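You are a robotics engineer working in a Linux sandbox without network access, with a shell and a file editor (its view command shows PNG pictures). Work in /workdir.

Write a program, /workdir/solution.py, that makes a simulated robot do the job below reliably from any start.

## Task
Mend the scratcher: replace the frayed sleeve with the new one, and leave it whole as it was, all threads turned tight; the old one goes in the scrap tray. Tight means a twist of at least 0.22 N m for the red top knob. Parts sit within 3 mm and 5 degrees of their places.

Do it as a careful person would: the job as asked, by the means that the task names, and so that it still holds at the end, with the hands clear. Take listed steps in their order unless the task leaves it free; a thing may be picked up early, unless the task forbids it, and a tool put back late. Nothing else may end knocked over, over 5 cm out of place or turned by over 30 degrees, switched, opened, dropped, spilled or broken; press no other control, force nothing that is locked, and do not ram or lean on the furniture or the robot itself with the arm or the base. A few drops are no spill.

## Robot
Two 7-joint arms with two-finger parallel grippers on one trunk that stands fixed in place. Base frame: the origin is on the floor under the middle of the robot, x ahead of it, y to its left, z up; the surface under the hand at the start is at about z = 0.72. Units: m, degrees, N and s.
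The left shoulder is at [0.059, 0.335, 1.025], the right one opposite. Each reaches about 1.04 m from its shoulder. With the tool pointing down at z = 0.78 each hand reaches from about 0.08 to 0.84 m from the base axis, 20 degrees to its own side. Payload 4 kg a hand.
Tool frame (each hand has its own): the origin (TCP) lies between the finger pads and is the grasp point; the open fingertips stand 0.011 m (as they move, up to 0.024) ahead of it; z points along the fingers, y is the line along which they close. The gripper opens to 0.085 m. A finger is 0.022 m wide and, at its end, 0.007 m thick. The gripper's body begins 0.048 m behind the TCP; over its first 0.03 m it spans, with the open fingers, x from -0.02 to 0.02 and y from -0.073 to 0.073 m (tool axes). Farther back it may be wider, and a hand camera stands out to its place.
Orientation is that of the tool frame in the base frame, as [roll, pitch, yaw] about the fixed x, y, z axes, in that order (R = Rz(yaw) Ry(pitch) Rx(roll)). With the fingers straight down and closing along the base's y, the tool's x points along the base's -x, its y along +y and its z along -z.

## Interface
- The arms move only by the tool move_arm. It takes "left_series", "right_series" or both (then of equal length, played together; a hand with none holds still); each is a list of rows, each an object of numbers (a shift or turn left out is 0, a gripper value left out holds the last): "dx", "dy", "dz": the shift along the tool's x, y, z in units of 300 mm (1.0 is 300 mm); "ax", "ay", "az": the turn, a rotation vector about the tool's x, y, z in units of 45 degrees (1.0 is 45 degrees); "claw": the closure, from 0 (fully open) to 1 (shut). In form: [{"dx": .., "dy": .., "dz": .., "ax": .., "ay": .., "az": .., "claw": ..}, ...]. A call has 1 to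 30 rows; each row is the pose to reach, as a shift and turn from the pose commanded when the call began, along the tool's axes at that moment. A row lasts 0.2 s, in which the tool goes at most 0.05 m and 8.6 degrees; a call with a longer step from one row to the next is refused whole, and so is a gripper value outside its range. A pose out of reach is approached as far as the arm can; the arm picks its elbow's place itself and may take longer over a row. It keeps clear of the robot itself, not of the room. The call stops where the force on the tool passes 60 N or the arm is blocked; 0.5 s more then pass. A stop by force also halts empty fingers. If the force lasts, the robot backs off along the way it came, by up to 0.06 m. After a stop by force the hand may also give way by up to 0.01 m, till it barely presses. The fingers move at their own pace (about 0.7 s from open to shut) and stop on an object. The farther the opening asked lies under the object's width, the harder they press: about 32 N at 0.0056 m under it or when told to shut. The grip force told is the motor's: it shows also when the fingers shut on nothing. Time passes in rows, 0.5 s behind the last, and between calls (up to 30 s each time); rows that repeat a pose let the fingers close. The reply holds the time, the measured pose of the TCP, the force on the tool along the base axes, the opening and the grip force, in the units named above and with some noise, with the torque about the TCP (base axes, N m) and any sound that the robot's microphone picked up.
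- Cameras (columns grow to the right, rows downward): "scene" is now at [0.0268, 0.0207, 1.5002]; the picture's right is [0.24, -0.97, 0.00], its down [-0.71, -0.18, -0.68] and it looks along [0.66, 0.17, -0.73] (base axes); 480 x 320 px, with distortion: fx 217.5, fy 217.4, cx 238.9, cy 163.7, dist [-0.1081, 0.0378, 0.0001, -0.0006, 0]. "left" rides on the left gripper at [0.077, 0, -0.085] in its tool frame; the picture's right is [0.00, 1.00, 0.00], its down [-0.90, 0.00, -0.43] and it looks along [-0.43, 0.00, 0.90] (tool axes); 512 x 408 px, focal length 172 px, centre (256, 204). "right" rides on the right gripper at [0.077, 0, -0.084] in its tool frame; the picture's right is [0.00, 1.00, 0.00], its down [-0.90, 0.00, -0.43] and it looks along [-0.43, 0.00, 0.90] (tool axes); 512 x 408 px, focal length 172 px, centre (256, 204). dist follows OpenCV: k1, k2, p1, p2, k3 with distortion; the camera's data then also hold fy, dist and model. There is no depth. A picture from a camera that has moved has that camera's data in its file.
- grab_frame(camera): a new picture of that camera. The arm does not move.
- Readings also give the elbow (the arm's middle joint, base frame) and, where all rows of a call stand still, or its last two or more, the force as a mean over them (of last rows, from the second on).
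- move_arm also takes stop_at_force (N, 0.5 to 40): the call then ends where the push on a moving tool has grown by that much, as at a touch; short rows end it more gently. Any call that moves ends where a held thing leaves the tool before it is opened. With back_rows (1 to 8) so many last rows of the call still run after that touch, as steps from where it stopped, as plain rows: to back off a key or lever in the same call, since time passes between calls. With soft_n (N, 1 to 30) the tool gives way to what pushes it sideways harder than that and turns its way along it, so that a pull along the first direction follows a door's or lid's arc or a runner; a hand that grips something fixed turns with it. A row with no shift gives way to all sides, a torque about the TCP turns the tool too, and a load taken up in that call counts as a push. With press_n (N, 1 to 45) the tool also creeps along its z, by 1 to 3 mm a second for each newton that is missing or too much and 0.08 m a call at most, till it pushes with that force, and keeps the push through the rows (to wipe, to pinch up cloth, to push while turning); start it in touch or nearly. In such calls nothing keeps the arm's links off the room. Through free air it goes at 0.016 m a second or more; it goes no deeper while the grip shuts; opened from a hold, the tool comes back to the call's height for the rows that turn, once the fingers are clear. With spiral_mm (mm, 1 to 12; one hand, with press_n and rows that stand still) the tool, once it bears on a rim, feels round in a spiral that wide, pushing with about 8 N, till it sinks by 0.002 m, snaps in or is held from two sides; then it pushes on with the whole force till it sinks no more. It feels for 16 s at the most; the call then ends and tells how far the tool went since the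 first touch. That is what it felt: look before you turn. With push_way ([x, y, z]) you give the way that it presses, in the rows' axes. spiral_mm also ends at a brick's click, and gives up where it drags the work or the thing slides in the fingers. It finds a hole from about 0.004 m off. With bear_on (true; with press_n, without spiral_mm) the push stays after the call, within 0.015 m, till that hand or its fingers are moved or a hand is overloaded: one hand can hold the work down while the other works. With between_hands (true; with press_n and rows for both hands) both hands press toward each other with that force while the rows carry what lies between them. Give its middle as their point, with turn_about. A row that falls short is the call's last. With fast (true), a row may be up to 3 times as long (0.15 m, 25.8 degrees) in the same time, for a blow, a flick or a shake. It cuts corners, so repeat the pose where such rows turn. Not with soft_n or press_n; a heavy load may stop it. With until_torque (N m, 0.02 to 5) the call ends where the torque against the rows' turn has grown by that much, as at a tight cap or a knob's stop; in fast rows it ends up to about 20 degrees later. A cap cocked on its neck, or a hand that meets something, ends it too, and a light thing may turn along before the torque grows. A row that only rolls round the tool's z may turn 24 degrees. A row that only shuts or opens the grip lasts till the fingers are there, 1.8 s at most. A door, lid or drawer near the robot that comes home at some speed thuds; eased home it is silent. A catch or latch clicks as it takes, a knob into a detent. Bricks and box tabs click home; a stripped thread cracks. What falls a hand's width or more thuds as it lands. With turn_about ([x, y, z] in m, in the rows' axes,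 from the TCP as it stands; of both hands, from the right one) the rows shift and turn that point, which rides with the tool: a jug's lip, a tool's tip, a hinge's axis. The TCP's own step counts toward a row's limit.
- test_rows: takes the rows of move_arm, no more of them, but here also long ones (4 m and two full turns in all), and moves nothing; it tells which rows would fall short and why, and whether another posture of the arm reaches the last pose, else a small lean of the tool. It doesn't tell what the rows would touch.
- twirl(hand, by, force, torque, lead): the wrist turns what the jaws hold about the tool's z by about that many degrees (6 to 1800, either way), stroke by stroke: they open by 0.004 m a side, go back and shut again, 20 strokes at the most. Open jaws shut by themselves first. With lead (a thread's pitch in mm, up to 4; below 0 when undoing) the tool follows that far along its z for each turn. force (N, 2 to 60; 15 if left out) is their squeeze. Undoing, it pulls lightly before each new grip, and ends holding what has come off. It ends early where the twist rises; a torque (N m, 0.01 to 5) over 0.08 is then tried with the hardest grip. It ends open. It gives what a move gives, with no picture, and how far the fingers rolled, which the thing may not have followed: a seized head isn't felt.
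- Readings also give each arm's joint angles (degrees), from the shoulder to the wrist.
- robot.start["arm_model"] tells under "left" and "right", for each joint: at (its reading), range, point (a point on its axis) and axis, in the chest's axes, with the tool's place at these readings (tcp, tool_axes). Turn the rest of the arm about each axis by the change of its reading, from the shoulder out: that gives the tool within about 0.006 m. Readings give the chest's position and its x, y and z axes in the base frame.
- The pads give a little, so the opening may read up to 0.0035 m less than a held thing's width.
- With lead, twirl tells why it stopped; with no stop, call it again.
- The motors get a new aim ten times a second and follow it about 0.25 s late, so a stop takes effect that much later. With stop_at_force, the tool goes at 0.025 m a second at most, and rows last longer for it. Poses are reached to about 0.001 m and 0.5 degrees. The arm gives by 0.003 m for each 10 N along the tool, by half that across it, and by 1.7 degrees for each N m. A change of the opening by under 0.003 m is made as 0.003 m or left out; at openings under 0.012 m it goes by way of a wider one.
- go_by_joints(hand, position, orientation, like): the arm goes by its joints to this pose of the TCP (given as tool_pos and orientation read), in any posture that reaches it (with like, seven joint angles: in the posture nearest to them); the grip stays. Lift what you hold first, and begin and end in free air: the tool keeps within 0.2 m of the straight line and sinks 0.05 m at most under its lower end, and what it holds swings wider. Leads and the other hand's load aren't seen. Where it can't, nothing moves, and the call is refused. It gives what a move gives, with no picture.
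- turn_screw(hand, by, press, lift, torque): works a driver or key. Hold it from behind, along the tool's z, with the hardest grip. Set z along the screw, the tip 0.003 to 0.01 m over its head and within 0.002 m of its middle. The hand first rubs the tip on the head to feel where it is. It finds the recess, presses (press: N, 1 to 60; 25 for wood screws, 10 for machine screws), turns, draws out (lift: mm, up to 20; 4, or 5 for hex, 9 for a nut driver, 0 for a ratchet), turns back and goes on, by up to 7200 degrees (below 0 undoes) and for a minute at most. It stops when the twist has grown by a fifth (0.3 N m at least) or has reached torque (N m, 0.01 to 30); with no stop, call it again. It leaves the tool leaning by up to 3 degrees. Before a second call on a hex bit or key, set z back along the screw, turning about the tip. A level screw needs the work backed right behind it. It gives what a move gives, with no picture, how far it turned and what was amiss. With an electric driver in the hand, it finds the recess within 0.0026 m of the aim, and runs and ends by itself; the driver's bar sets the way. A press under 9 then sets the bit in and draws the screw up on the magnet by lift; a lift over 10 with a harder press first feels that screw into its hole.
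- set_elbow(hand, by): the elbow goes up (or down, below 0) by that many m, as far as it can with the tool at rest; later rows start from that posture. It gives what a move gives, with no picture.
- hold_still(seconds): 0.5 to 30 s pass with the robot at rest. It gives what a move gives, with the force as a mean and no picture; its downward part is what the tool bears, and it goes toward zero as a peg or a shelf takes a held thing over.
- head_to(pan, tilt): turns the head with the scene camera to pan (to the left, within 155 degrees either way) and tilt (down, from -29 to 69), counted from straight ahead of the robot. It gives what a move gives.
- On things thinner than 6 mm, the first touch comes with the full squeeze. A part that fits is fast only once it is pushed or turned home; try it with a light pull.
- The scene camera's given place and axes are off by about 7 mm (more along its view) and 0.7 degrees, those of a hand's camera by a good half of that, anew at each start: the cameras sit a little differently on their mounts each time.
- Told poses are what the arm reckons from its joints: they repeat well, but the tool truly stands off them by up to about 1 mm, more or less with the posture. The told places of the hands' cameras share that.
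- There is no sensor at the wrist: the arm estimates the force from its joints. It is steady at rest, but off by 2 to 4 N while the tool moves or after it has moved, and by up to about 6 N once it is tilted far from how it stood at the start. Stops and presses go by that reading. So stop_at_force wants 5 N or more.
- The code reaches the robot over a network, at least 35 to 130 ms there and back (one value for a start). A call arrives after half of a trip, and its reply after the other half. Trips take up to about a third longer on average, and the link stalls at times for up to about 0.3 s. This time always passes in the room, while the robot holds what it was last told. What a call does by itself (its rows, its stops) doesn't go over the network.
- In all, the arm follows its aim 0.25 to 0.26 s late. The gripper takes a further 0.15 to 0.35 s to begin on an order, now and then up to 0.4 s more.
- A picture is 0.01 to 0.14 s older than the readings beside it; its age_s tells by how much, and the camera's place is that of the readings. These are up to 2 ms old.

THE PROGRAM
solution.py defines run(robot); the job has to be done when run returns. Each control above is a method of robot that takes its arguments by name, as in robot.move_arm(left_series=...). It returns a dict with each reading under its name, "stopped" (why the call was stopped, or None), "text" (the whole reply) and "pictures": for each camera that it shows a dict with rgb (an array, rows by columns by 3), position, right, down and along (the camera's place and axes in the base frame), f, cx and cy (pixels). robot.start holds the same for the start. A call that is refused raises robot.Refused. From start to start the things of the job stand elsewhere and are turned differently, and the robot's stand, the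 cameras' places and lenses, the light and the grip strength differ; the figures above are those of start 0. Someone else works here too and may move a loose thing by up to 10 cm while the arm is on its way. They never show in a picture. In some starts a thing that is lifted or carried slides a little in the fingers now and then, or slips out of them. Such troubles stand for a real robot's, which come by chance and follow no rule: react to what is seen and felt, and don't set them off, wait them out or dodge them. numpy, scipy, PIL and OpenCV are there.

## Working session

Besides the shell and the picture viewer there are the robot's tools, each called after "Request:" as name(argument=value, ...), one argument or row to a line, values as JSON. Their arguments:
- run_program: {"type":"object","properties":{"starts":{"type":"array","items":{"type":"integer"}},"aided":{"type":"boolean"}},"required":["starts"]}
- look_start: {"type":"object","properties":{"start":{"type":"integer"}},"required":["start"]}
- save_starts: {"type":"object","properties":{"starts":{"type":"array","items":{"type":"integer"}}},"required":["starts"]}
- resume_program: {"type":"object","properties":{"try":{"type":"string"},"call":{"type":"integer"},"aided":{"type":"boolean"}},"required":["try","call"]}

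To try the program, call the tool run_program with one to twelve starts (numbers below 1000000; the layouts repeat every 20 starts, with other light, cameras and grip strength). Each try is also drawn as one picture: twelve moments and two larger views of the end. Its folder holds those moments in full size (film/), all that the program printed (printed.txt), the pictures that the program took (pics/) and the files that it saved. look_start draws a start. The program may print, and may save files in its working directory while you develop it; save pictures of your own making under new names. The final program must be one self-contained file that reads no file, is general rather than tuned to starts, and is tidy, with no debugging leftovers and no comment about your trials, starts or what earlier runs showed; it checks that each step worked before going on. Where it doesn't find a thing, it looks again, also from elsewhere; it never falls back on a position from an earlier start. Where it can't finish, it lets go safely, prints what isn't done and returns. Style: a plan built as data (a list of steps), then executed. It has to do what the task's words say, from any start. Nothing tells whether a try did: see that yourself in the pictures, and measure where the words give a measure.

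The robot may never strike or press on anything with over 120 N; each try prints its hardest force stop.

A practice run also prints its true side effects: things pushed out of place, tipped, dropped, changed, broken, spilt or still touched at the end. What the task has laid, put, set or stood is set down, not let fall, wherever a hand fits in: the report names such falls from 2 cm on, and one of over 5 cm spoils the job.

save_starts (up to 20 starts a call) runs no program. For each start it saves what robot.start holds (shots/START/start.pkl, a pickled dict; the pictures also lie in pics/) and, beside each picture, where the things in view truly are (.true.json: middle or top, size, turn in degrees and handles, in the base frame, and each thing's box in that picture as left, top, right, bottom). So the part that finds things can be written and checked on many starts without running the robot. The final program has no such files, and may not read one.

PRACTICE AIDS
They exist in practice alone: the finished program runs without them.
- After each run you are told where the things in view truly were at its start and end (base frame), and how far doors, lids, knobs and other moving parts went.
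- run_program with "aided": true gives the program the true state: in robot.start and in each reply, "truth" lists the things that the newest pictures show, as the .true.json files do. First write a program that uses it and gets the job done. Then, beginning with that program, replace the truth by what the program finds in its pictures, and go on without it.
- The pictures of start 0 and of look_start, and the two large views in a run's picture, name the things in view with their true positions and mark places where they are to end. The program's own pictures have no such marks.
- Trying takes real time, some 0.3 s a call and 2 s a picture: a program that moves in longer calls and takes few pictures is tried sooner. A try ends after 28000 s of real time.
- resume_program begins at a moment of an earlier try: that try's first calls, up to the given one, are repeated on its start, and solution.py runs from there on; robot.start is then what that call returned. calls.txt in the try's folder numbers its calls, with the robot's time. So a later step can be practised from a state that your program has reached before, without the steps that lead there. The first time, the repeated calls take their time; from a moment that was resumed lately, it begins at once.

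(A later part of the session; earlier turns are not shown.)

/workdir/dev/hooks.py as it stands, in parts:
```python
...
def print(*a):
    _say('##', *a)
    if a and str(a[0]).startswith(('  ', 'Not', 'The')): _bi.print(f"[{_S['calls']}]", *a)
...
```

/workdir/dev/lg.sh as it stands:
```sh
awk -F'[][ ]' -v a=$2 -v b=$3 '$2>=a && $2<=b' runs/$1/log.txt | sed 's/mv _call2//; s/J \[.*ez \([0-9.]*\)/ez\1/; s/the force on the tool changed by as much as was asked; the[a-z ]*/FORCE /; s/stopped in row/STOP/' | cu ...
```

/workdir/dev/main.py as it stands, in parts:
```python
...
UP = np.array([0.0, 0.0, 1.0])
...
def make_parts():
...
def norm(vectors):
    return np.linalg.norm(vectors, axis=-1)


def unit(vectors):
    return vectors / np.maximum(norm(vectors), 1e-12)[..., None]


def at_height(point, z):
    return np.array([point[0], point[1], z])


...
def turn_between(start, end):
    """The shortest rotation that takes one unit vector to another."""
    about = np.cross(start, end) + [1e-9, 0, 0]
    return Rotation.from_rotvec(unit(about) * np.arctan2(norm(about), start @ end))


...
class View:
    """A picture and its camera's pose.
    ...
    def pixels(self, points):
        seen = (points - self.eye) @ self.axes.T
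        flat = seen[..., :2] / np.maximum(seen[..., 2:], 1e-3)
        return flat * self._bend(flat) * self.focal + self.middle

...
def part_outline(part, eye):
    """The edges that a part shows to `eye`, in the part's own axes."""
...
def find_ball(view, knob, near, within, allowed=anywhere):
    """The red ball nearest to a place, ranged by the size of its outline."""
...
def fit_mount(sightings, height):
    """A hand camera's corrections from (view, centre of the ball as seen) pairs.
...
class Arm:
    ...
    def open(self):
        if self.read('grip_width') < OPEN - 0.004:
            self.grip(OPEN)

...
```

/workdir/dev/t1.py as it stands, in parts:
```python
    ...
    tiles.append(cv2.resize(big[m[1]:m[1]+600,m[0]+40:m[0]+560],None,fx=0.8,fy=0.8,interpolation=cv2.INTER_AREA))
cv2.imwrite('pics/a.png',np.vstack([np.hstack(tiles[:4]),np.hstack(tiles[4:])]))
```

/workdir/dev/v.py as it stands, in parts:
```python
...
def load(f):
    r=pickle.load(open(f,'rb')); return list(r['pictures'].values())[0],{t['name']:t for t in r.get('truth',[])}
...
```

Request:
run_program(
  starts=[132,119,139,152,159,172,179,199],
  aided=true,
)

```text
start 132: the program ran to its end; ended at 642 s after 326 calls; force stops 0; side effects: none; picture: runs/043_start132/film.png
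truly, at the start (base frame, m): scratcher base middle [0.355, -0.129, 0.822], turned -88.0 degrees; new sleeve middle [0.457, -0.381, 0.759], turned 128.0 degrees; wooden collar middle [0.355, -0.129, 0.827], turned -88.0 degrees; blue sleeve middle [0.355, -0.129, 0.873], turned -88.0 degrees; red top knob middle [0.355, -0.129, 0.932], turned -88.0 degrees; frayed sleeve middle [0.355, -0.129, 0.781], turned -88.0 degrees; claw scrap top [0.49, 0.31, 0.724], turned -90.0 degrees; leaflet middle [0.719, 0.232, 0.853], turned -78.0 degrees
truly, at the end (base frame, m): scratcher base middle [0.358, -0.136, 0.822], turned -88.0 degrees; new sleeve middle [0.359, -0.136, 0.781], turned 175.0 degrees; wooden collar middle [0.359, -0.136, 0.827], turned -81.0 degrees; blue sleeve middle [0.359, -0.136, 0.873], turned -44.0 degrees; red top knob middle [0.358, -0.136, 0.932], turned -66.0 degrees; frayed sleeve middle [0.49, 0.31, 0.763], turned -53.0 degrees; claw scrap top [0.49, 0.31, 0.724], turned -90.0 degrees; scrap tray middle [0.49, 0.31, 0.737], turned -90.0 degrees; leaflet middle [0.719, 0.232, 0.853], turned -78.0 degrees
[326] The scratcher is mended.

start 119: the program ran to its end; ended at 1025 s after 547 calls; force stops 0; side effects: none; picture: runs/043_start119/film.png
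truly, at the start (base frame, m): scratcher base middle [0.682, -0.061, 0.822], turned -13.0 degrees; new sleeve middle [0.755, -0.272, 0.759], turned 109.0 degrees; wooden collar middle [0.682, -0.061, 0.827], turned -13.0 degrees; blue sleeve middle [0.682, -0.061, 0.873], turned -13.0 degrees; red top knob middle [0.682, -0.061, 0.932], turned -13.0 degrees; frayed sleeve middle [0.682, -0.061, 0.781], turned -13.0 degrees; claw scrap top [0.64, 0.36, 0.724], turned -90.0 degrees
truly, at the end (base frame, m): scratcher base middle [0.677, -0.062, 0.822], turned -14.0 degrees; new sleeve middle [0.677, -0.063, 0.781], turned 140.0 degrees; wooden collar middle [0.677, -0.062, 0.827], turned -14.0 degrees; blue sleeve middle [0.676, -0.062, 0.873], turned -13.0 degrees; red top knob middle [0.677, -0.062, 0.932], turned 22.0 degrees; frayed sleeve middle [0.645, 0.364, 0.763], turned 18.0 degrees; claw scrap top [0.64, 0.36, 0.724], turned -90.0 degrees; scrap tray middle [0.64, 0.36, 0.737], turned -90.0 degrees
[212]   the new sleeve has shifted in the fingers
[261]   the wooden collar slipped out of the right hand
[339]   the red knob slipped out of the right hand
[547] The scratcher is mended.

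start 139: the program ran to its end; ended at 782 s after 407 calls; force stops 0; side effects: none; picture: runs/043_start139/film.png
truly, at the start (base frame, m): scratcher base middle [0.682, -0.061, 0.822], turned -13.0 degrees; new sleeve middle [0.755, -0.272, 0.759], turned 109.0 degrees; wooden collar middle [0.682, -0.061, 0.827], turned -13.0 degrees; blue sleeve middle [0.682, -0.061, 0.873], turned -13.0 degrees; red top knob middle [0.682, -0.061, 0.932], turned -13.0 degrees; frayed sleeve middle [0.682, -0.061, 0.781], turned -13.0 degrees; claw scrap top [0.64, 0.36, 0.724], turned -90.0 degrees
truly, at the end (base frame, m): scratcher base middle [0.681, -0.061, 0.822], turned -13.0 degrees; new sleeve middle [0.682, -0.061, 0.781], turned 134.0 degrees; wooden collar middle [0.681, -0.061, 0.827], turned -12.0 degrees; blue sleeve middle [0.681, -0.061, 0.873], turned -11.0 degrees; red top knob middle [0.681, -0.061, 0.932], turned 50.0 degrees; frayed sleeve middle [0.641, 0.37, 0.763], turned 16.0 degrees; claw scrap top [0.64, 0.36, 0.724], turned -90.0 degrees; scrap tray middle [0.64, 0.36, 0.737], turned -90.0 degrees
[407] The scratcher is mended.

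start 152: the program ran to its end; ended at 848 s after 457 calls; force stops 0; side effects: none; picture: runs/043_start152/film.png
truly, at the start (base frame, m): scratcher base middle [0.355, -0.129, 0.822], turned -88.0 degrees; new sleeve middle [0.457, -0.381, 0.759], turned 128.0 degrees; wooden collar middle [0.355, -0.129, 0.827], turned -88.0 degrees; blue sleeve middle [0.355, -0.129, 0.873], turned -88.0 degrees; red top knob middle [0.355, -0.129, 0.932], turned -88.0 degrees; frayed sleeve middle [0.355, -0.129, 0.781], turned -88.0 degrees; claw scrap top [0.49, 0.31, 0.724], turned -90.0 degrees; leaflet middle [0.719, 0.232, 0.853], turned -78.0 degrees; scrap tray middle [0.49, 0.31, 0.737], turned -90.0 degrees
truly, at the end (base frame, m): scratcher base middle [0.356, -0.132, 0.822], turned -87.0 degrees; new sleeve middle [0.356, -0.133, 0.781], turned -178.0 degrees; wooden collar middle [0.356, -0.132, 0.827], turned -77.0 degrees; blue sleeve middle [0.356, -0.133, 0.873], turned -42.0 degrees; red top knob middle [0.356, -0.132, 0.932], turned -90.0 degrees; frayed sleeve middle [0.491, 0.304, 0.763], turned -54.0 degrees; claw scrap top [0.49, 0.31, 0.724], turned -90.0 degrees; scrap tray middle [0.49, 0.31, 0.737], turned -90.0 degrees; leaflet middle [0.719, 0.232, 0.853], turned -78.0 degrees
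[37]   the views of the right camera disagree
[54]   the views of the right camera disagree
[71]   the views of the right camera disagree
[88]   the views of the right camera disagree
[105]   the views of the right camera disagree
[122]   the views of the right camera disagree
[139]   the views of the right camera disagree
[457] The scratcher is mended.

start 159: the program ran to its end; ended at 1080 s after 539 calls; force stops 0; side effects: none; picture: runs/043_start159/film.png
truly, at the start (base frame, m): scratcher base middle [0.682, -0.061, 0.822], turned -13.0 degrees; new sleeve middle [0.755, -0.272, 0.759], turned 109.0 degrees; wooden collar middle [0.682, -0.061, 0.827], turned -13.0 degrees; blue sleeve middle [0.682, -0.061, 0.873], turned -13.0 degrees; red top knob middle [0.682, -0.061, 0.932], turned -13.0 degrees; frayed sleeve middle [0.682, -0.061, 0.781], turned -13.0 degrees; claw scrap top [0.64, 0.36, 0.724], turned -90.0 degrees
truly, at the end (base frame, m): scratcher base middle [0.681, -0.061, 0.822], turned -13.0 degrees; new sleeve middle [0.681, -0.061, 0.781], turned -86.0 degrees; wooden collar middle [0.682, -0.061, 0.827], turned -11.0 degrees; blue sleeve middle [0.681, -0.061, 0.873], turned -28.0 degrees; red top knob middle [0.681, -0.061, 0.932], turned 146.0 degrees; frayed sleeve middle [0.639, 0.354, 0.763], turned 16.0 degrees; claw scrap top [0.64, 0.36, 0.724], turned -90.0 degrees; scrap tray middle [0.64, 0.36, 0.737], turned -90.0 degrees
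[210]   the new sleeve slipped out of the right hand
[343]   the red knob slipped out of the right hand
[539] The scratcher is mended.

start 172: the program ran to its end; ended at 653 s after 328 calls; force stops 0; side effects: none; picture: runs/043_start172/film.png
truly, at the start (base frame, m): scratcher base middle [0.355, -0.129, 0.822], turned -88.0 degrees; new sleeve middle [0.457, -0.381, 0.759], turned 128.0 degrees; wooden collar middle [0.355, -0.129, 0.827], turned -88.0 degrees; blue sleeve middle [0.355, -0.129, 0.873], turned -88.0 degrees; red top knob middle [0.355, -0.129, 0.932], turned -88.0 degrees; frayed sleeve middle [0.355, -0.129, 0.781], turned -88.0 degrees; claw scrap top [0.49, 0.31, 0.724], turned -90.0 degrees; leaflet middle [0.719, 0.232, 0.853], turned -78.0 degrees
truly, at the end (base frame, m): scratcher base middle [0.348, -0.123, 0.822], turned -93.0 degrees; new sleeve middle [0.348, -0.123, 0.781], turned 174.0 degrees; wooden collar middle [0.348, -0.123, 0.827], turned -92.0 degrees; blue sleeve middle [0.347, -0.123, 0.873], turned -48.0 degrees; red top knob middle [0.348, -0.123, 0.932], turned -69.0 degrees; frayed sleeve middle [0.489, 0.316, 0.763], turned -53.0 degrees; claw scrap top [0.49, 0.31, 0.724], turned -90.0 degrees; scrap tray middle [0.49, 0.31, 0.737], turned -90.0 degrees; leaflet middle [0.719, 0.232, 0.853], turned -78.0 degrees
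[328] The scratcher is mended.

start 179: the program ran to its end; ended at 779 s after 401 calls; force stops 0; side effects: none; picture: runs/043_start179/film.png
truly, at the start (base frame, m): scratcher base middle [0.682, -0.061, 0.822], turned -13.0 degrees; new sleeve middle [0.755, -0.272, 0.759], turned 109.0 degrees; wooden collar middle [0.682, -0.061, 0.827], turned -13.0 degrees; blue sleeve middle [0.682, -0.061, 0.873], turned -13.0 degrees; red top knob middle [0.682, -0.061, 0.932], turned -13.0 degrees; frayed sleeve middle [0.682, -0.061, 0.781], turned -13.0 degrees; claw scrap top [0.64, 0.36, 0.724], turned -90.0 degrees
truly, at the end (base frame, m): scratcher base middle [0.679, -0.06, 0.822], turned -13.0 degrees; new sleeve middle [0.679, -0.06, 0.781], turned 128.0 degrees; wooden collar middle [0.678, -0.06, 0.827], turned -12.0 degrees; blue sleeve middle [0.679, -0.061, 0.873], turned -12.0 degrees; red top knob middle [0.679, -0.06, 0.932], turned 87.0 degrees; frayed sleeve middle [0.644, 0.365, 0.763], turned 17.0 degrees; claw scrap top [0.64, 0.36, 0.724], turned -90.0 degrees; scrap tray middle [0.64, 0.36, 0.737], turned -90.0 degrees
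[401] The scratcher is mended.

start 199: the program ran to its end; ended at 858 s after 431 calls; force stops 0; side effects: none; picture: runs/043_start199/film.png
truly, at the start (base frame, m): scratcher base middle [0.682, -0.061, 0.822], turned -13.0 degrees; new sleeve middle [0.755, -0.272, 0.759], turned 109.0 degrees; wooden collar middle [0.682, -0.061, 0.827], turned -13.0 degrees; blue sleeve middle [0.682, -0.061, 0.873], turned -13.0 degrees; red top knob middle [0.682, -0.061, 0.932], turned -13.0 degrees; frayed sleeve middle [0.682, -0.061, 0.781], turned -13.0 degrees; claw scrap top [0.64, 0.36, 0.724], turned -90.0 degrees
truly, at the end (base frame, m): scratcher base middle [0.683, -0.061, 0.822], turned -13.0 degrees; new sleeve middle [0.684, -0.061, 0.781], turned 139.0 degrees; wooden collar middle [0.684, -0.061, 0.827], turned -12.0 degrees; blue sleeve middle [0.683, -0.062, 0.873], turned -11.0 degrees; red top knob middle [0.683, -0.061, 0.932], turned 52.0 degrees; frayed sleeve middle [0.646, 0.375, 0.763], turned 16.0 degrees; claw scrap top [0.64, 0.36, 0.724], turned -90.0 degrees; scrap tray middle [0.64, 0.36, 0.737], turned -90.0 degrees
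[207]   the new sleeve slipped out of the right hand
[431] The scratcher is mended.
```

```bash
cd /workdir; sh dev/lg.sh 043_start152 20 160 150 | grep -E "see|##" | head -90; sed -n '/^def fit_mount/,$p' dev/src/b_vision.py; grep -h "see calib" runs/03[678]*/log.txt runs/04[23]*/log.txt | awk '{print $NF}' | tr -d '()' | sort -n | uniq -c
```

```text
[22 51s]  see plate head (4.4 1.0) 
[22 51s] ## calibrate the right camera
[24 54s]  see find_ball red knob (-2.1 -1.4 -8.9) 0.83 lean 0/0 h 0
[26 56s]  see find_ball red knob (1.2 -6.8 -2.5) 0.98 lean 0/0 h 0
[28 59s]  see find_ball red knob (3.8 -4.6 -0.6) 0.98 lean 0/0 h 0
[30 65s]  see find_ball red knob (-3.0 -4.4 6.8) 0.80 lean 0/0 h 0
[32 69s]  see find_ball red knob (-1.6 -6.1 -1.7) 1.00 lean 0/0 h 0
[34 72s]  see find_ball red knob (-0.8 -4.5 3.1) 1.00 lean 0/0 h 0
[37 77s]  see find_ball red knob (0.2 3.4 4.7) 1.00 lean 0/0 h 0
[37 77s]  see calib 7 (2.9 -3.5 7.2) [-0.44  0.22  0.05] -0.154 (-0.1 -0.6 -0.7) (2.0)
[37 77s] ##   the views of the right camera disagree
[38 77s]  see plate head (-1.5 1.8) 
[41 85s]  see find_ball red knob (-1.9 -2.1 -8.7) 0.82 lean 0/0 h 0
[43 86s]  see find_ball red knob (1.6 -6.5 -2.5) 0.98 lean 0/0 h 0
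[45 90s]  see find_ball red knob (4.2 -4.2 -0.5) 0.98 lean 0/0 h 0
[47 96s]  see find_ball red knob (-2.8 -4.4 7.4) 0.83 lean 0/0 h 0
[49 100s]  see find_ball red knob (-1.9 -5.7 -2.0) 0.97 lean 0/0 h 0
[51 102s]  see find_ball red knob (-1.1 -4.4 3.4) 1.00 lean 0/0 h 0
[54 108s]  see find_ball red knob (0.2 3.4 4.9) 1.00 lean 0/0 h 0
[54 108s]  see calib 7 (2.9 -2.9 6.8) [-0.67  0.22 -0.03] -0.143 (-0.1 -0.4 -0.5) (2.2)
[54 108s] ##   the views of the right camera disagree
[55 108s]  see plate head (-0.8 1.5) 
[58 116s]  see find_ball red knob (-1.8 -1.7 -8.5) 0.85 lean 0/0 h 0
[60 117s]  see find_ball red knob (1.4 -7.2 -1.8) 0.97 lean 0/0 h 0
[62 121s]  see find_ball red knob (3.8 -4.5 -0.4) 0.98 lean 0/0 h 0
[64 127s]  see find_ball red knob (-2.9 -4.4 6.9) 0.82 lean 0/0 h 0
[66 131s]  see find_ball red knob (-2.0 -5.8 -1.2) 1.00 lean 0/0 h 0
[68 133s]  see find_ball red knob (-0.2 -3.6 3.3) 1.00 lean 0/0 h 0
[71 139s]  see find_ball red knob (0.3 3.4 4.5) 1.00 lean 0/0 h 0
[71 139s]  see calib 7 (2.2 -3.2 7.3) [-0.54  0.02  0.21] -0.146 (-0.0 -0.4 -0.8) (2.1)
[71 139s] ##   the views of the right camera disagree
[72 139s]  see plate head (-1.0 1.7) 
[75 147s]  see find_ball red knob (-2.2 -2.3 -7.5) 0.87 lean 0/0 h 0
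[77 148s]  see find_ball red knob (1.9 -6.2 -2.1) 0.97 lean 0/0 h 0
[79 152s]  see find_ball red knob (3.5 -4.6 -0.5) 0.98 lean 0/0 h 0
[81 158s]  see find_ball red knob (-2.3 -4.8 7.3) 0.78 lean 0/0 h 0
[83 162s]  see find_ball red knob (-1.8 -6.2 -1.5) 1.00 lean 0/0 h 0
[85 164s]  see find_ball red knob (-0.4 -4.0 3.8) 1.00 lean 0/0 h 0
[88 170s]  see find_ball red knob (-0.1 3.5 4.8) 0.98 lean 0/0 h 0
[88 170s]  see calib 7 (1.8 -4.2 7.4) [-0.23 -0.07 -0.15] -0.14 (-0.1 -0.5 -0.8) (2.1)
[88 170s] ##   the views of the right camera disagree
[89 170s]  see plate head (-0.6 1.5) 
[92 177s]  see find_ball red knob (-1.4 -2.2 -8.2) 0.87 lean 0/0 h 0
[94 179s]  see find_ball red knob (0.9 -6.2 -2.9) 0.98 lean 0/0 h 0
[96 182s]  see find_ball red knob (3.7 -4.7 -0.5) 0.98 lean 0/0 h 0
[98 188s]  see find_ball red knob (-2.9 -4.4 7.2) 0.82 lean 0/0 h 0
[100 192s]  see find_ball red knob (-2.0 -6.2 -1.8) 1.00 lean 0/0 h 0
[102 195s]  see find_ball red knob (-0.4 -3.8 3.5) 1.00 lean 0/0 h 0
[105 200s]  see find_ball red knob (0.1 3.8 5.2) 1.00 lean 0/0 h 0
[105 200s]  see calib 7 (2.6 -3.6 7.1) [-0.52  0.12  0.1 ] -0.138 (-0.2 -0.2 -0.8) (2.1)
[105 200s] ##   the views of the right camera disagree
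[106 200s]  see plate head (-1.7 0.8) 
[109 208s]  see find_ball red knob (-1.4 -2.4 -8.2) 0.90 lean 0/0 h 0
[111 209s]  see find_ball red knob (0.6 -6.4 -3.1) 0.98 lean 0/0 h 0
[113 213s]  see find_ball red knob (3.6 -4.5 -0.8) 0.98 lean 0/0 h 0
[115 219s]  see find_ball red knob (-2.9 -4.4 7.1) 0.82 lean 0/0 h 0
[117 223s]  see find_ball red knob (-1.8 -5.8 -1.9) 1.00 lean 0/0 h 0
[119 225s]  see find_ball red knob (0.1 -4.0 3.7) 1.00 lean 0/0 h 0
[122 231s]  see find_ball red knob (-0.1 3.0 5.0) 0.98 lean 0/0 h 0
[122 231s]  see calib 7 (1.9 -3.3 6.8) [-0.53 -0.03  0.2 ] -0.139 (-0.1 -0.5 -0.6) (2.1)
[122 231s] ##   the views of the right camera disagree
[123 231s]  see plate head (-1.4 1.8) 
[126 239s]  see find_ball red knob (-1.2 -1.9 -8.2) 0.88 lean 0/0 h 0
[128 240s]  see find_ball red knob (1.4 -6.8 -2.7) 0.97 lean 0/0 h 0
[130 244s]  see find_ball red knob (4.4 -4.5 -0.3) 0.98 lean 0/0 h 0
[132 250s]  see find_ball red knob (-3.0 -4.5 6.9) 0.78 lean 0/0 h 0
[134 254s]  see find_ball red knob (-2.2 -6.3 -1.5) 1.00 lean 0/0 h 0
[136 256s]  see find_ball red knob (-0.9 -3.5 3.0) 1.00 lean 0/0 h 0
[139 262s]  see find_ball red knob (0.2 3.0 4.8) 0.98 lean 0/0 h 0
[139 262s]  see calib 7 (2.8 -3.0 6.9) [-0.66  0.25  0.09] -0.132 (-0.2 -0.4 -0.9) (2.1)
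[139 262s] ##   the views of the right camera disagree
[140 262s]  see plate head (-1.0 1.7) 
[143 270s]  see find_ball red knob (-1.1 -2.8 -7.7) 0.92 lean 0/0 h 0
[145 271s]  see find_ball red knob (0.7 -6.2 -2.4) 0.95 lean 0/0 h 0
[147 275s]  see find_ball red knob (4.3 -3.9 -0.8) 0.98 lean 0/0 h 0
[149 281s]  see find_ball red knob (-3.4 -4.2 6.6) 0.82 lean 0/0 h 0
[151 284s]  see find_ball red knob (-2.1 -5.8 -1.2) 1.00 lean 0/0 h 0
[153 287s]  see find_ball red knob (-0.3 -3.6 3.4) 1.00 lean 0/0 h 0
[156 292s]  see find_ball red knob (0.2 3.2 4.9) 0.97 lean 0/0 h 0
[156 292s]  see calib 7 (2.2 -2.6 5.9) [-0.78  0.06  0.18] -0.116 (-0.2 -0.3 -0.5) (1.9)
[158 297s]  see plate head (-1.1 1.8) 
[158 297s] ## map the table with the corrected head camera
[160 298s]  see plate head (-0.0 -0.3) 
[160 298s] ## find the new sleeve
def fit_mount(sightings, height):
    """A hand camera's corrections from (view, centre of the ball as seen) pairs.

    Also returns the ball's centre, and the worst disagreement that is left among the views.
    """
    def misses(x):
        rows = []
        for view, seen in sightings:
            local = view.axes @ (seen - view.eye)
            miss = Rotation.from_rotvec(x[3:6]).apply(view.axes @ (x[7:] - view.eye) - x[:3])
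            miss -= local * (1 + x[6] * norm(local))
            rows.append(miss - 0.6 * (miss @ unit(local)) * unit(local))  # the range counts for less
        return np.array(rows)

    def costs(x):
        return np.concatenate([misses(x).ravel() / 0.0004, x[:3] / 0.004, x[3:6] / 0.007,
                               [x[6] / 0.15, (x[9] - height) / 0.0007]])

    x = least_squares(costs, np.concatenate([np.zeros(7), sightings[0][1]]), method='lm').x
    return x[:7], x[7:], norm(misses(x)).max()


     14 0.3
     25 0.4
     27 0.5
     18 0.6
      9 0.7
      2 0.8
      2 0.9
      2 1.0
      1 1.9
      1 2.0
      5 2.1
      1 2.2
```

```bash
cd /workdir; sed -n 1,122p dev/src/b_vision.py; sed -n '/^def fit_outline/,/^def find_slab/p;/^def red_outlines/,/^def find_ball/p' dev/src/b_vision.py; sed -n '/^def part_outline/,/^def fit_outline/p' dev/src/b_vision.py
```

```text
# ---------------------------------------------------------------- pictures

# Round the right half of the gripper in a hand camera's picture: columns from the middle, and rows.
GRIPPER = np.array([(0, 315), (55, 315), (55, 225), (85, 225), (120, 262), (185, 280), (256, 355), (256, 410)])


class View:
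    """A picture and its camera's pose.

    `mount` corrects the camera: a shift, a turn, and how much its blur shrinks outlines.
    """

    def __init__(self, picture, mount=np.zeros(7)):
        told = np.array([picture['right'], picture['down'], picture['along']], float)
        self.picture, self.shrink = picture, mount[6]
        self.axes = Rotation.from_rotvec(mount[3:6]).as_matrix() @ told
        self.eye = np.array(picture['position'], float) + mount[:3] @ told
        self.focal = np.array([picture['f'], picture.get('fy', picture['f'])], float)
        self.middle = np.array([picture['cx'], picture['cy']], float) - 0.5
        self.k1, self.k2 = picture.get('dist', (0.0, 0.0))[:2]

        rgb = picture['rgb'].astype(np.float32)
        red, green, blue = np.moveaxis(np.log(cv2.GaussianBlur(rgb, (0, 0), 0.7) + 12), -1, 0)
        self.tone = np.dstack([red - green, red - blue, green])  # redness, warmth, brightness
        self.wood = self._table_tone()
        mixed = rgb @ np.float32([[0.25, 1, 0], [0.25, -1, 1], [0.25, 0, -1]])
        self.mixed = cv2.GaussianBlur(mixed, (0, 0), 0.6) * np.float32(170 / np.exp(self.wood[2]))
        self.clear = self._unhidden()

    def _table_tone(self):
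        """The tone of the wood: of all that lies about the table's middle it is the warmest."""
        tones = Grid(np.array([0.55, 0.0, TABLE]), 0.4, 0.01).read(self, self.tone).reshape(-1, 3)
        tones = tones[(tones[:, 2] > 2) & (tones[:, 0] < 0.65)]
        if len(tones) < 50:
            tones = self.tone.reshape(-1, 3)
        return np.median(tones[tones[:, 1] > np.percentile(tones[:, 1], 92) - 0.3], axis=0)

    def _unhidden(self):
        """Zero on the colourless gripper, which reaches into a hand camera's picture."""
        gripper = np.zeros(self.tone.shape[:2], np.uint8)
        if not self.k1:
            cv2.fillPoly(gripper, [np.vstack([GRIPPER, GRIPPER[::-1] * [-1, 1]]) + [256, 0]], 1)
        gripper &= (self.colour('grey') > 0.5)
        return 1 - cv2.dilate(cv2.medianBlur(gripper, 5), np.ones((5, 5))).astype(np.float32)

    def _bend(self, flat):
        square = np.minimum(np.sum(flat ** 2, axis=-1, keepdims=True), 3.0)
        return 1 + self.k1 * square + self.k2 * square ** 2

    def pixels(self, points):
        seen = (points - self.eye) @ self.axes.T
        flat = seen[..., :2] / np.maximum(seen[..., 2:], 1e-3)
        return flat * self._bend(flat) * self.focal + self.middle

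    def rays(self, pixels):
        flat = bent = (np.asarray(pixels, float) - self.middle) / self.focal
        for _ in range(8):
            flat = bent / self._bend(flat)
        return unit(np.concatenate([flat, np.ones_like(flat[..., :1])], axis=-1)) @ self.axes

    @staticmethod
    def sample(image, pixels, how=cv2.INTER_LINEAR):
        grid = np.clip(pixels, -1e4, 1e4).astype(np.float32)
        return cv2.remap(image, grid if grid.ndim == 3 else grid[None], None, how).reshape(
            grid.shape[:-1] + image.shape[2:])

    def colour(self, name):
        """How well each pixel matches a colour, from 0 to 1, judged against the table's wood."""
        redness, warmth, light = np.moveaxis(self.tone - self.wood, -1, 0)
        margins = {
            'red': [redness - 0.42],
            'blue': [-warmth - self.wood[1] / 2 - 0.55, -redness - 0.3],
            'green': [-redness - 0.6, warmth - redness + 0.3],
            'grey': [-warmth - 0.29, self.tone[..., 1] + 0.35],
            'slate': [-warmth - 0.29, self.tone[..., 1] + 0.35, 0.33 - light],
            'wood': [0.35 - abs(redness), 0.5 - abs(warmth)],
            'brown': [0.3 - abs(redness), 0.55 - abs(warmth), -light - 0.3],
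            'beige': [0.02 - redness, redness + 0.4, 0.45 - abs(warmth), light + 0.45],
        }[name]
        return np.clip(np.min(margins, axis=0) / 0.2 + 0.5, 0, 1).astype(np.float32)

    def rope(self, colour):
        """How much each pixel looks like rope of this colour, which is far rougher than wood."""
        light = self.tone[..., 2]
        rough = cv2.medianBlur(cv2.GaussianBlur(abs(light - cv2.GaussianBlur(light, (0, 0), 1.2)), (0, 0), 1), 5)
        rough /= np.percentile(rough[self.colour('wood') > 0.9], 50)
        telling = {'blue': 1.0, 'brown': 0.35, 'beige': 0.0}[colour]  # how much the colour says by itself
        return np.clip((rough - 1.5) / 2, telling, 1) * cv2.GaussianBlur(self.colour(colour), (0, 0), 1)

    def trace(self, points, tangents):
        """An outline's pixels, and the directions along it and across it in the picture."""
        pixels = self.pixels(points)
        along = unit(self.pixels(points + 1e-4 * tangents) - pixels)
        return pixels, along, along[:, ::-1] * [1, -1]

    def strength(self, points, tangents, shifts):
        """For each shift of an outline: how well it lies on edges, from 0 to 1."""
        normal, pixels = self.trace(points, tangents)[2], self.pixels(points + shifts[:, None])
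        slope = norm(self.sample(self.mixed, pixels + 0.7 * normal) - self.sample(self.mixed, pixels - 0.7 * normal))
        return np.mean(slope / (slope + 15), axis=1)

    def edges(self, points, tangents, reach):
        """For points of an outline: the nearby edge's pixel, its normal, and two flags."""
        pixels, along, normal = self.trace(points, tangents)
        steps = np.arange(-round(2 * reach) - 2, round(2 * reach) + 3) / 2
        probes = pixels[:, None] + steps[:, None] * normal[:, None]
        profile = sum(self.sample(self.mixed, probes + side * along[:, None], cv2.INTER_CUBIC)
                      for side in (-1, 0, 1)) / 3
        slope = norm(profile[:, 2:] - profile[:, :-2])
        before, here, after = slope[:, :-2], slope[:, 1:-1], slope[:, 2:]
        peaks = here * (here > before) * (here >= after) * np.exp(-(steps[2:-2] / reach) ** 2)
        pick = np.arange(len(points)), peaks.argmax(axis=1)
        curve = np.minimum(before[pick] - 2 * here[pick] + after[pick], -1e-6)
        shift = steps[2:-2][pick[1]] + 0.25 * (before[pick] - after[pick]) / curve
        found = pixels + np.clip(shift, -reach, reach)[:, None] * normal
        visible = self.sample(self.clear, pixels) > 0.99
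        return found, normal, visible, visible & (peaks[pick] > 4) & (self.sample(self.clear, found) > 0.99)


def anywhere(_points):
    return True

def fit_outline(view, outline, centre, turn, spread, reaches, frame=Rotation.identity()):
    """Move an outline onto the picture's edges.

    `spread` tells how unsure the three shifts and three turns are, in the axes of `frame`. Returns
    the centre, the rotation and the share of the visible outline that lies on an edge.
    """
    spread = np.array(spread, float) * np.repeat([1, np.pi / 180], 3)

    def pose(x):
        shift, twist = frame.apply((x * spread).reshape(2, 3))
        return centre + shift, Rotation.from_rotvec(twist) * turn

    def misses(x):
        middle, rotation = pose(x)
        return np.sum((view.pixels(middle + rotation.apply(points[good])) - found[good]) * normal[good], axis=1)

    x = np.zeros(6)
    blur = 0.6 + 0.0004 * view.focal[0] / norm(centre - view.eye)  # pixels by which a right edge may be off
    for reach in blur * np.array(reaches):
        middle, rotation = pose(x)
        points, tangents = outline(rotation.inv().apply(view.eye - middle))
        found, normal, visible, good = view.edges(middle + rotation.apply(points), rotation.apply(tangents), reach)
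        if good.sum() < 15:
            return centre, turn, 0.0
        for _ in range(3):
            weight = 1 / np.sqrt(1 + (misses(x) / (0.2 * reach)) ** 2)
            x = least_squares(lambda y: np.concatenate([weight * misses(y), y]), x, method='lm').x
    return (*pose(x), np.sum(abs(misses(x)) < blur) / max(visible.sum(), 0.4 * len(points)))


def fit_part(view, part, centre, axis, spread, reaches=(4, 3, 2, 2), frame=Rotation.identity()):
    centre, turn, share = fit_outline(view, lambda eye: part_outline(part, eye), centre,
                                      turn_between(UP, axis), spread, reaches, frame)
    return centre, turn.apply(UP), share


# ---------------------------------------------------------------- finding things

def find_slab(view, colour, half, middle, within):
def red_outlines(view):
    """The rays along the outline of each red patch."""
    red = (view.colour('red') > 0.5).astype(np.uint8)
    contours = cv2.findContours(red, cv2.RETR_EXTERNAL, cv2.CHAIN_APPROX_NONE)[0]
    return [view.rays(contour[:, 0]) for contour in contours if cv2.contourArea(contour) > 60]


def find_ball(view, knob, near, within, allowed=anywhere):
def part_outline(part, eye):
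    """The edges that a part shows to `eye`, in the part's own axes."""
    if part.is_ball:
        sine = part.radius / norm(eye)
        facing = turn_between(UP, unit(eye))
        points, tangents = map(facing.apply, arc(part.radius * np.sqrt(1 - sine ** 2), part.radius * sine, CIRCLE))
        kept = points[:, 2] > -part.below
        return points[kept], tangents[kept]
    end = part.above - BEVEL
    pieces = cylinder_outline(part.radius, -end, end, eye)
    if abs(eye[2]) > part.above:
        pieces.append(arc(BORE, end * np.sign(eye[2]), CIRCLE[::2]))
    if part.is_thin and eye[2] > norm(eye[:2]):  # its sharp bevel shows, and its bore's lower end
        pieces += [arc(part.radius - 0.0017, part.above, heading_of(eye) + np.arange(-72, 73, 6.0)),
                   arc(BORE, -end, heading_of(-eye) + np.arange(-60, 61, 10.0))]
    return joined(pieces)


def fit_outline(view, outline, centre, turn, spread, reaches, frame=Rotation.identity()):
```

```bash
cd /workdir; cat > dev/ev_ball.py <<'E'
import sys,pickle
sys.path.insert(0,'dev')
from main import *
d=sys.argv[1]; tiles=[]
knob=make_parts()['knob']
for c in sys.argv[2:]:
    p=pickle.load(open(f'runs/{d}/p{int(c):04d}.pkl','rb')); pic=list(p['pictures'].values())[0]
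    v=View(pic); near=at_height(p['post'],knob.seat)
    f=find_ball(v,knob,near,0.13)
    px=v.pixels(f.centre); r=v.focal[0]*0.024/norm(f.centre-v.eye)*2.0
    S=400/(2*r); M=np.array([[S,0,-(px[0]-r)*S],[0,S,-(px[1]-r)*S]])
    im=cv2.warpAffine(pic['rgb'],M,(400,400),flags=cv2.INTER_CUBIC)
    ax=unit(v.eye-f.centre); t=turn_between(UP,ax)
    pts,tan=part_outline(knob,t.inv().apply(v.eye-f.centre))
    for q in v.pixels(f.centre+t.apply(pts)): cv2.circle(im,tuple(int(x) for x in M@[*q,1]),1,(0,255,0),-1)
    cv2.putText(im,f'{c} {f.score:.2f} r{r/2:.0f}',(5,15),0,.5,(255,255,255)); tiles.append(im)
while len(tiles)%4: tiles.append(tiles[0]*0)
cv2.imwrite('pics/a.png',np.vstack([np.hstack(tiles[i:i+4]) for i in range(0,len(tiles),4)])[...,::-1])
E
python3 dev/ev_ball.py 043_start152 24 26 28 30 32 34 37
```

```text
(no output)
```

View /workdir/pics/a.png

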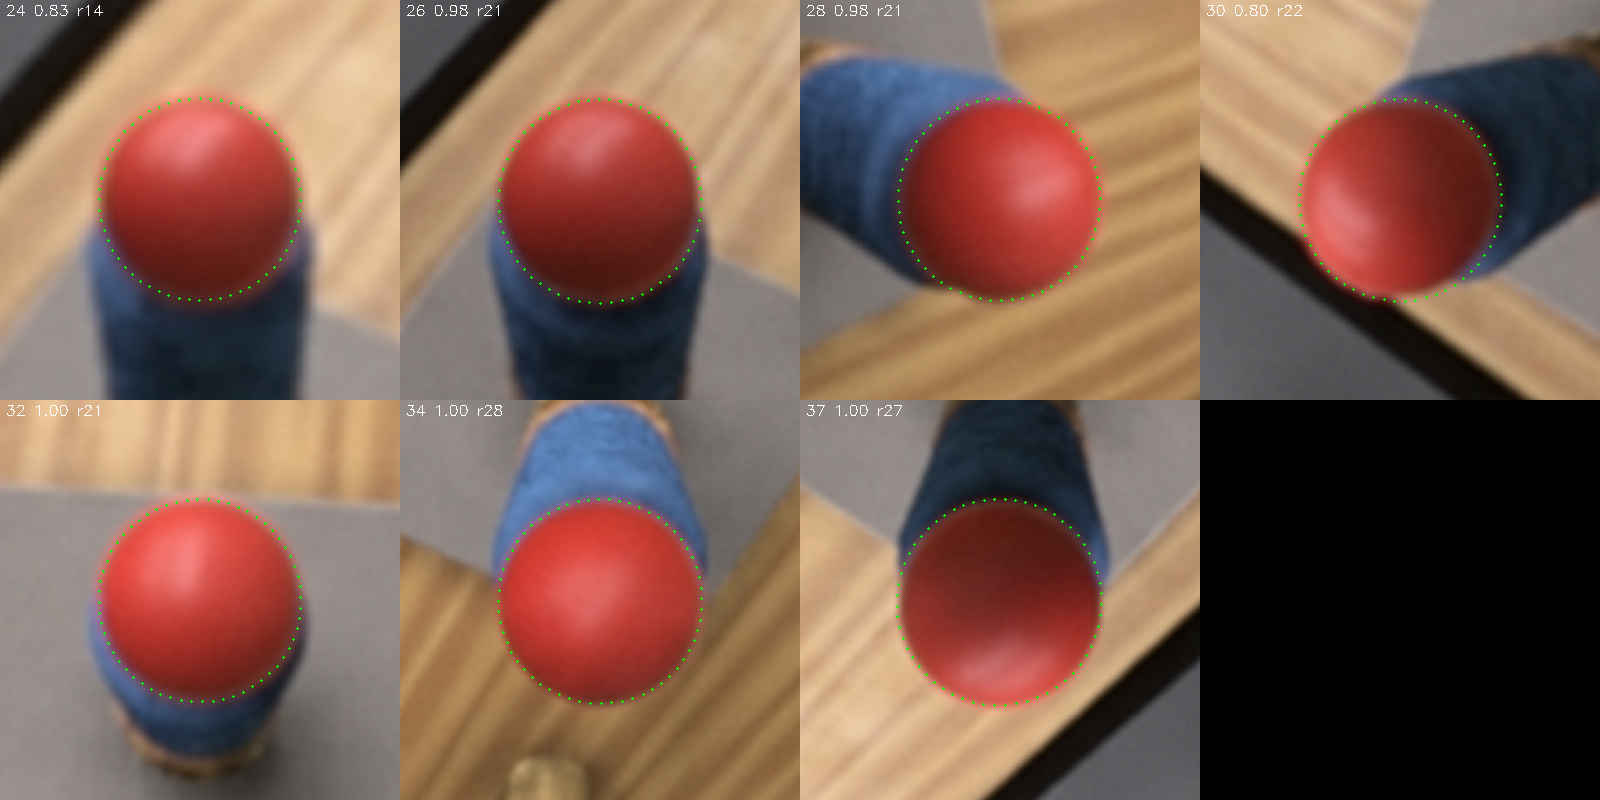

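```bash
cd /workdir; cat > dev/ev_cal.py <<'E'
import sys,pickle,glob
sys.path.insert(0,'dev')
from main import *
from multiprocessing import Pool
knob=make_parts()['knob']
def sets(d):
    out=[];last=-9
    for f in sorted(glob.glob(d+'/p0[01]*.pkl')):
        p=pickle.load(open(f,'rb')); c=int(f[-8:-4])
        if 'calibrate' in p['who'] and 'scene' not in p['pictures']:
            if not out or last is None: out.append([])
            v=View(list(p['pictures'].values())[0]); s=find_ball(v,knob,at_height(p['post'],knob.seat),0.13)
            if s: out[-1].append((v,s.centre))
            last=c
        else: last=None
    return out
def do(d):
    L=[]
    for s in sets(d):
        if len(s)<4: continue
        m,c,miss=fit_mount(s,knob.seat)
        alt=[fit_mount(s[:i]+s[i+1:],knob.seat) for i in range(len(s))]
        i=int(np.argmin([a[2] for a in alt])); a=alt[i]
        L.append((miss,f"{d[5:]} n{len(s)} miss {miss*1e3:.1f} drop {i} -> {a[2]*1e3:.1f} mount {np.round(m[:3]*1e3,1)} {m[6]:.2f} -> {np.round(a[0][:3]*1e3,1)} {a[0][6]:.2f} dc {np.round((a[1]-c)*1e3,1)}"))
    return L
if __name__=='__main__':
    R=sorted(sum(Pool(4).map(do,sorted(glob.glob('runs/03[678]_*')+glob.glob('runs/043_*'))),[]),reverse=True)
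    for r in R[:18]: print(r[1])
E
python3 dev/ev_cal.py; sh dev/lg.sh 043_start152 160 460 120 | grep -E "see (find_ball|stud|load)" | head -50
```

```text
043_start152 n7 miss 2.2 drop 3 -> 0.9 mount [ 2.9 -2.9  6.8] -0.14 -> [ 2.8 -3.1  6. ] -0.14 dc [ 0.2  0.1 -0.2]
043_start152 n7 miss 2.1 drop 3 -> 0.9 mount [ 1.8 -4.2  7.4] -0.14 -> [ 1.7 -4.3  6.5] -0.13 dc [ 0.2  0.2 -0.1]
043_start152 n7 miss 2.1 drop 3 -> 0.5 mount [ 2.6 -3.6  7.1] -0.14 -> [ 2.4 -3.7  6.4] -0.13 dc [ 0.2  0.2 -0.2]
043_start152 n7 miss 2.1 drop 3 -> 0.5 mount [ 1.9 -3.3  6.8] -0.14 -> [ 1.8 -3.6  6.2] -0.14 dc [ 0.2  0.1 -0.3]
043_start152 n7 miss 2.1 drop 3 -> 1.0 mount [ 2.8 -3.   6.9] -0.13 -> [ 2.7 -3.2  6.3] -0.13 dc [ 0.2  0.1 -0.2]
043_start152 n7 miss 2.1 drop 3 -> 0.9 mount [ 2.2 -3.2  7.3] -0.15 -> [ 2.  -3.4  6.8] -0.14 dc [ 0.3  0.2 -0.2]
043_start152 n7 miss 2.0 drop 3 -> 0.8 mount [ 2.9 -3.5  7.2] -0.15 -> [ 2.7 -3.8  6.6] -0.15 dc [ 0.2  0.1 -0.2]
043_start152 n7 miss 1.9 drop 3 -> 0.5 mount [ 2.2 -2.6  5.9] -0.12 -> [ 2.1 -2.7  5.2] -0.11 dc [ 0.2  0.2 -0.2]
038_start139 n5 miss 1.0 drop 3 -> 0.4 mount [-0.5 -1.9 -2.7] -0.06 -> [ 1.1 -1.9 -2. ] -0.06 dc [ 0.2 -1.1 -0.1]
037_start124 n7 miss 0.9 drop 5 -> 0.5 mount [-0.5  1.2 -4.9] -0.08 -> [-0.   0.5 -4.9] -0.08 dc [0.3 0.2 0.3]
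036_start113 n7 miss 0.9 drop 1 -> 0.5 mount [ -2.2   2.1 -10.6] -0.07 -> [ -2.3   2.  -10.9] -0.07 dc [-0.1  0.1  0. ]
038_start136 n7 miss 0.8 drop 5 -> 0.5 mount [-4.  -3.3 -0.7] -0.05 -> [-2.8 -3.8 -0.2] -0.05 dc [ 0.3 -0.2 -0.1]
043_start119 n5 miss 0.7 drop 0 -> 0.4 mount [5.1 2.3 1. ] -0.09 -> [3.  0.7 0.2] -0.06 dc [ 0.1 -0.  -0.1]
043_start139 n5 miss 0.7 drop 3 -> 0.4 mount [-1.2 -1.9 -3.3] -0.05 -> [ 0.1 -1.9 -2.7] -0.05 dc [ 0.2 -1.  -0.1]
036_start119 n5 miss 0.7 drop 1 -> 0.4 mount [2.8 0.7 2.2] -0.09 -> [2.4 2.  1.1] -0.08 dc [-0.4  0.4  0.8]
038_start133 n7 miss 0.7 drop 1 -> 0.6 mount [ 4.  -1.2 -2.2] -0.06 -> [ 4.1 -1.3 -2.6] -0.06 dc [-0. -0.  0.]
037_start124 n7 miss 0.7 drop 3 -> 0.4 mount [-0.5  0.2 -5. ] -0.12 -> [-0.6  0.1 -5.3] -0.12 dc [-0.1  0.  -0.1]
038_start136 n7 miss 0.7 drop 3 -> 0.3 mount [-3.9  0.1  2.4] -0.12 -> [-4.  -0.   2.1] -0.12 dc [-0.   0.  -0.1]
[168 311s]  see find_ball red knob (0.3 -0.9 -1.4) 1.00 lean 0/0 h 0
[170 313s]  see find_ball red knob (0.2 -1.0 -2.0) 1.00 lean 0/0 h 0
[173 319s]  see find_ball red knob (0.9 -0.2 -2.1) 0.98 lean 0/0 h 0
[178 332s]  see find_ball red knob (0.7 -0.3 -1.8) 0.98 lean 0/0 h 0
[184 347s]  see find_ball red knob (0.7 0.1 -1.6) 0.98 lean 0/0 h 0
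[189 360s]  see find_ball red knob (1.2 -0.7 -1.5) 0.98 lean 0/0 h 0
[194 373s]  see find_ball red knob (1.4 -0.8 -1.3) 1.00 lean 0/0 h 0
[200 387s]  see find_ball red knob (1.0 -0.5 -1.6) 1.00 lean 0/0 h 0
[205 400s]  see find_ball red knob (1.1 -1.1 -1.1) 1.00 lean 0/0 h 0
[210 411s]  see find_ball red knob (1.1 -0.2 -1.2) 1.00 lean 0/0 h 0
[216 426s]  see find_ball red knob (-0.2 -2.4 -1.9) 0.93 lean 0/1 h 0
[216 426s]  see load red knob True change (-0.0 -0.8 0.7) err (-0.1 -2.1 -1.5) lean 0.2 true 1
[221 432s]  see find_ball red knob (-0.1 -1.4 -1.5) 1.00 lean 0/0 h 0
[230 451s]  see load blue sleeve True change (-0.4 0.1 0.1) err (-0.6 0.1 -0.7) lean 0.2 true 0
[232 456s]  see load blue sleeve True change (0.1 0.4 0.1) err (-0.4 -0.6 -1.0) lean 0.2 true 0
[248 483s]  see load wooden collar True change (-0.6 0.1 0.1) err (-0.3 -0.6 -0.1) lean 0.1 true 0
[250 488s]  see load wooden collar True change (-0.8 -0.0 0.2) err (0.4 -0.4 -0.4) lean 0.1 true 0
[269 533s]  see load frayed sleeve True change (-1.0 -1.4 0.5) err (-0.5 1.3 -0.5) lean 0.2 true 0
[273 541s]  see load frayed sleeve True change (-0.2 -0.2 0.1) err (-1.2 0.6 -0.1) lean 0.2 true 0
[284 559s]  see stud (0.2 -0.9) 0.68
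[296 582s]  see load new sleeve True change (-0.1 -0.3 -0.1) err (0.2 -0.4 -0.8) lean 0.0 true 0
[301 593s]  see load new sleeve True change (0.1 -0.3 -0.1) err (0.2 -0.5 -1.2) lean 0.1 true 0
[309 601s]  see stud (-0.1 -0.6) 0.60
[321 623s]  see load wooden collar True change (-0.2 0.0 0.1) err (-0.4 -0.6 -0.4) lean 0.2 true 0
[325 631s]  see load wooden collar True change (-0.6 1.1 0.5) err (-0.6 0.6 -4.6) lean 0.2 true 1
[333 639s]  see stud (0.1 -0.8) 0.58
[345 660s]  see load blue sleeve True change (-0.1 -0.0 0.0) err (0.3 -0.4 -1.9) lean 0.3 true 0
[349 668s]  see load blue sleeve True change (0.0 -0.1 -0.0) err (0.4 -0.2 -1.3) lean 0.3 true 0
[365 692s]  see stud (-0.2 -0.0) 0.81
[368 695s]  see find_ball red knob (0.1 -0.9 -4.2) 1.00 lean 0/0 h 0
[370 701s]  see find_ball red knob (-0.2 -1.4 -2.5) 1.00 lean 0/0 h 0
[372 704s]  see find_ball red knob (0.3 -1.6 -1.8) 1.00 lean 0/0 h 0
[374 706s]  see find_ball red knob (0.1 -1.8 -1.4) 1.00 lean 0/0 h 0
[377 712s]  see find_ball red knob (0.1 -1.1 -0.7) 1.00 lean 0/0 h 0
[377 712s]  see load red knob True change (-0.3 0.2 -0.3) err (-0.3 -0.4 0.2) lean 0.3 true 0
[383 716s]  see find_ball red knob (0.9 -1.3 -0.9) 0.97 lean 0/0 h 0
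[383 716s]  see load red knob True change (0.0 -0.7 0.3) err (0.1 -1.0 0.1) lean 0.1 true 0
[388 732s]  see find_ball red knob (1.0 -0.5 -1.4) 1.00 lean 0/0 h 0
[394 745s]  see find_ball red knob (0.9 -0.7 -1.6) 1.00 lean 0/0 h 0
[400 758s]  see find_ball red knob (1.0 -0.6 -1.8) 0.98 lean 0/0 h 0
[405 769s]  see find_ball red knob (1.1 -0.3 -1.5) 0.98 lean 0/0 h 0
[410 781s]  see find_ball red knob (1.8 -0.5 -1.7) 1.00 lean 0/0 h 0
[416 795s]  see find_ball red knob (1.4 -0.9 -2.2) 1.00 lean 0/0 h 0
[421 805s]  see find_ball red knob (1.5 -1.0 0.1) 0.93 lean 0/0 h 0
[432 816s]  see find_ball red knob (0.7 -1.1 -0.5) 0.90 lean 0/0 h 0
[455 837s]  see find_ball red knob (0.7 -1.1 -1.8) 1.00 lean 0/0 h 0
```

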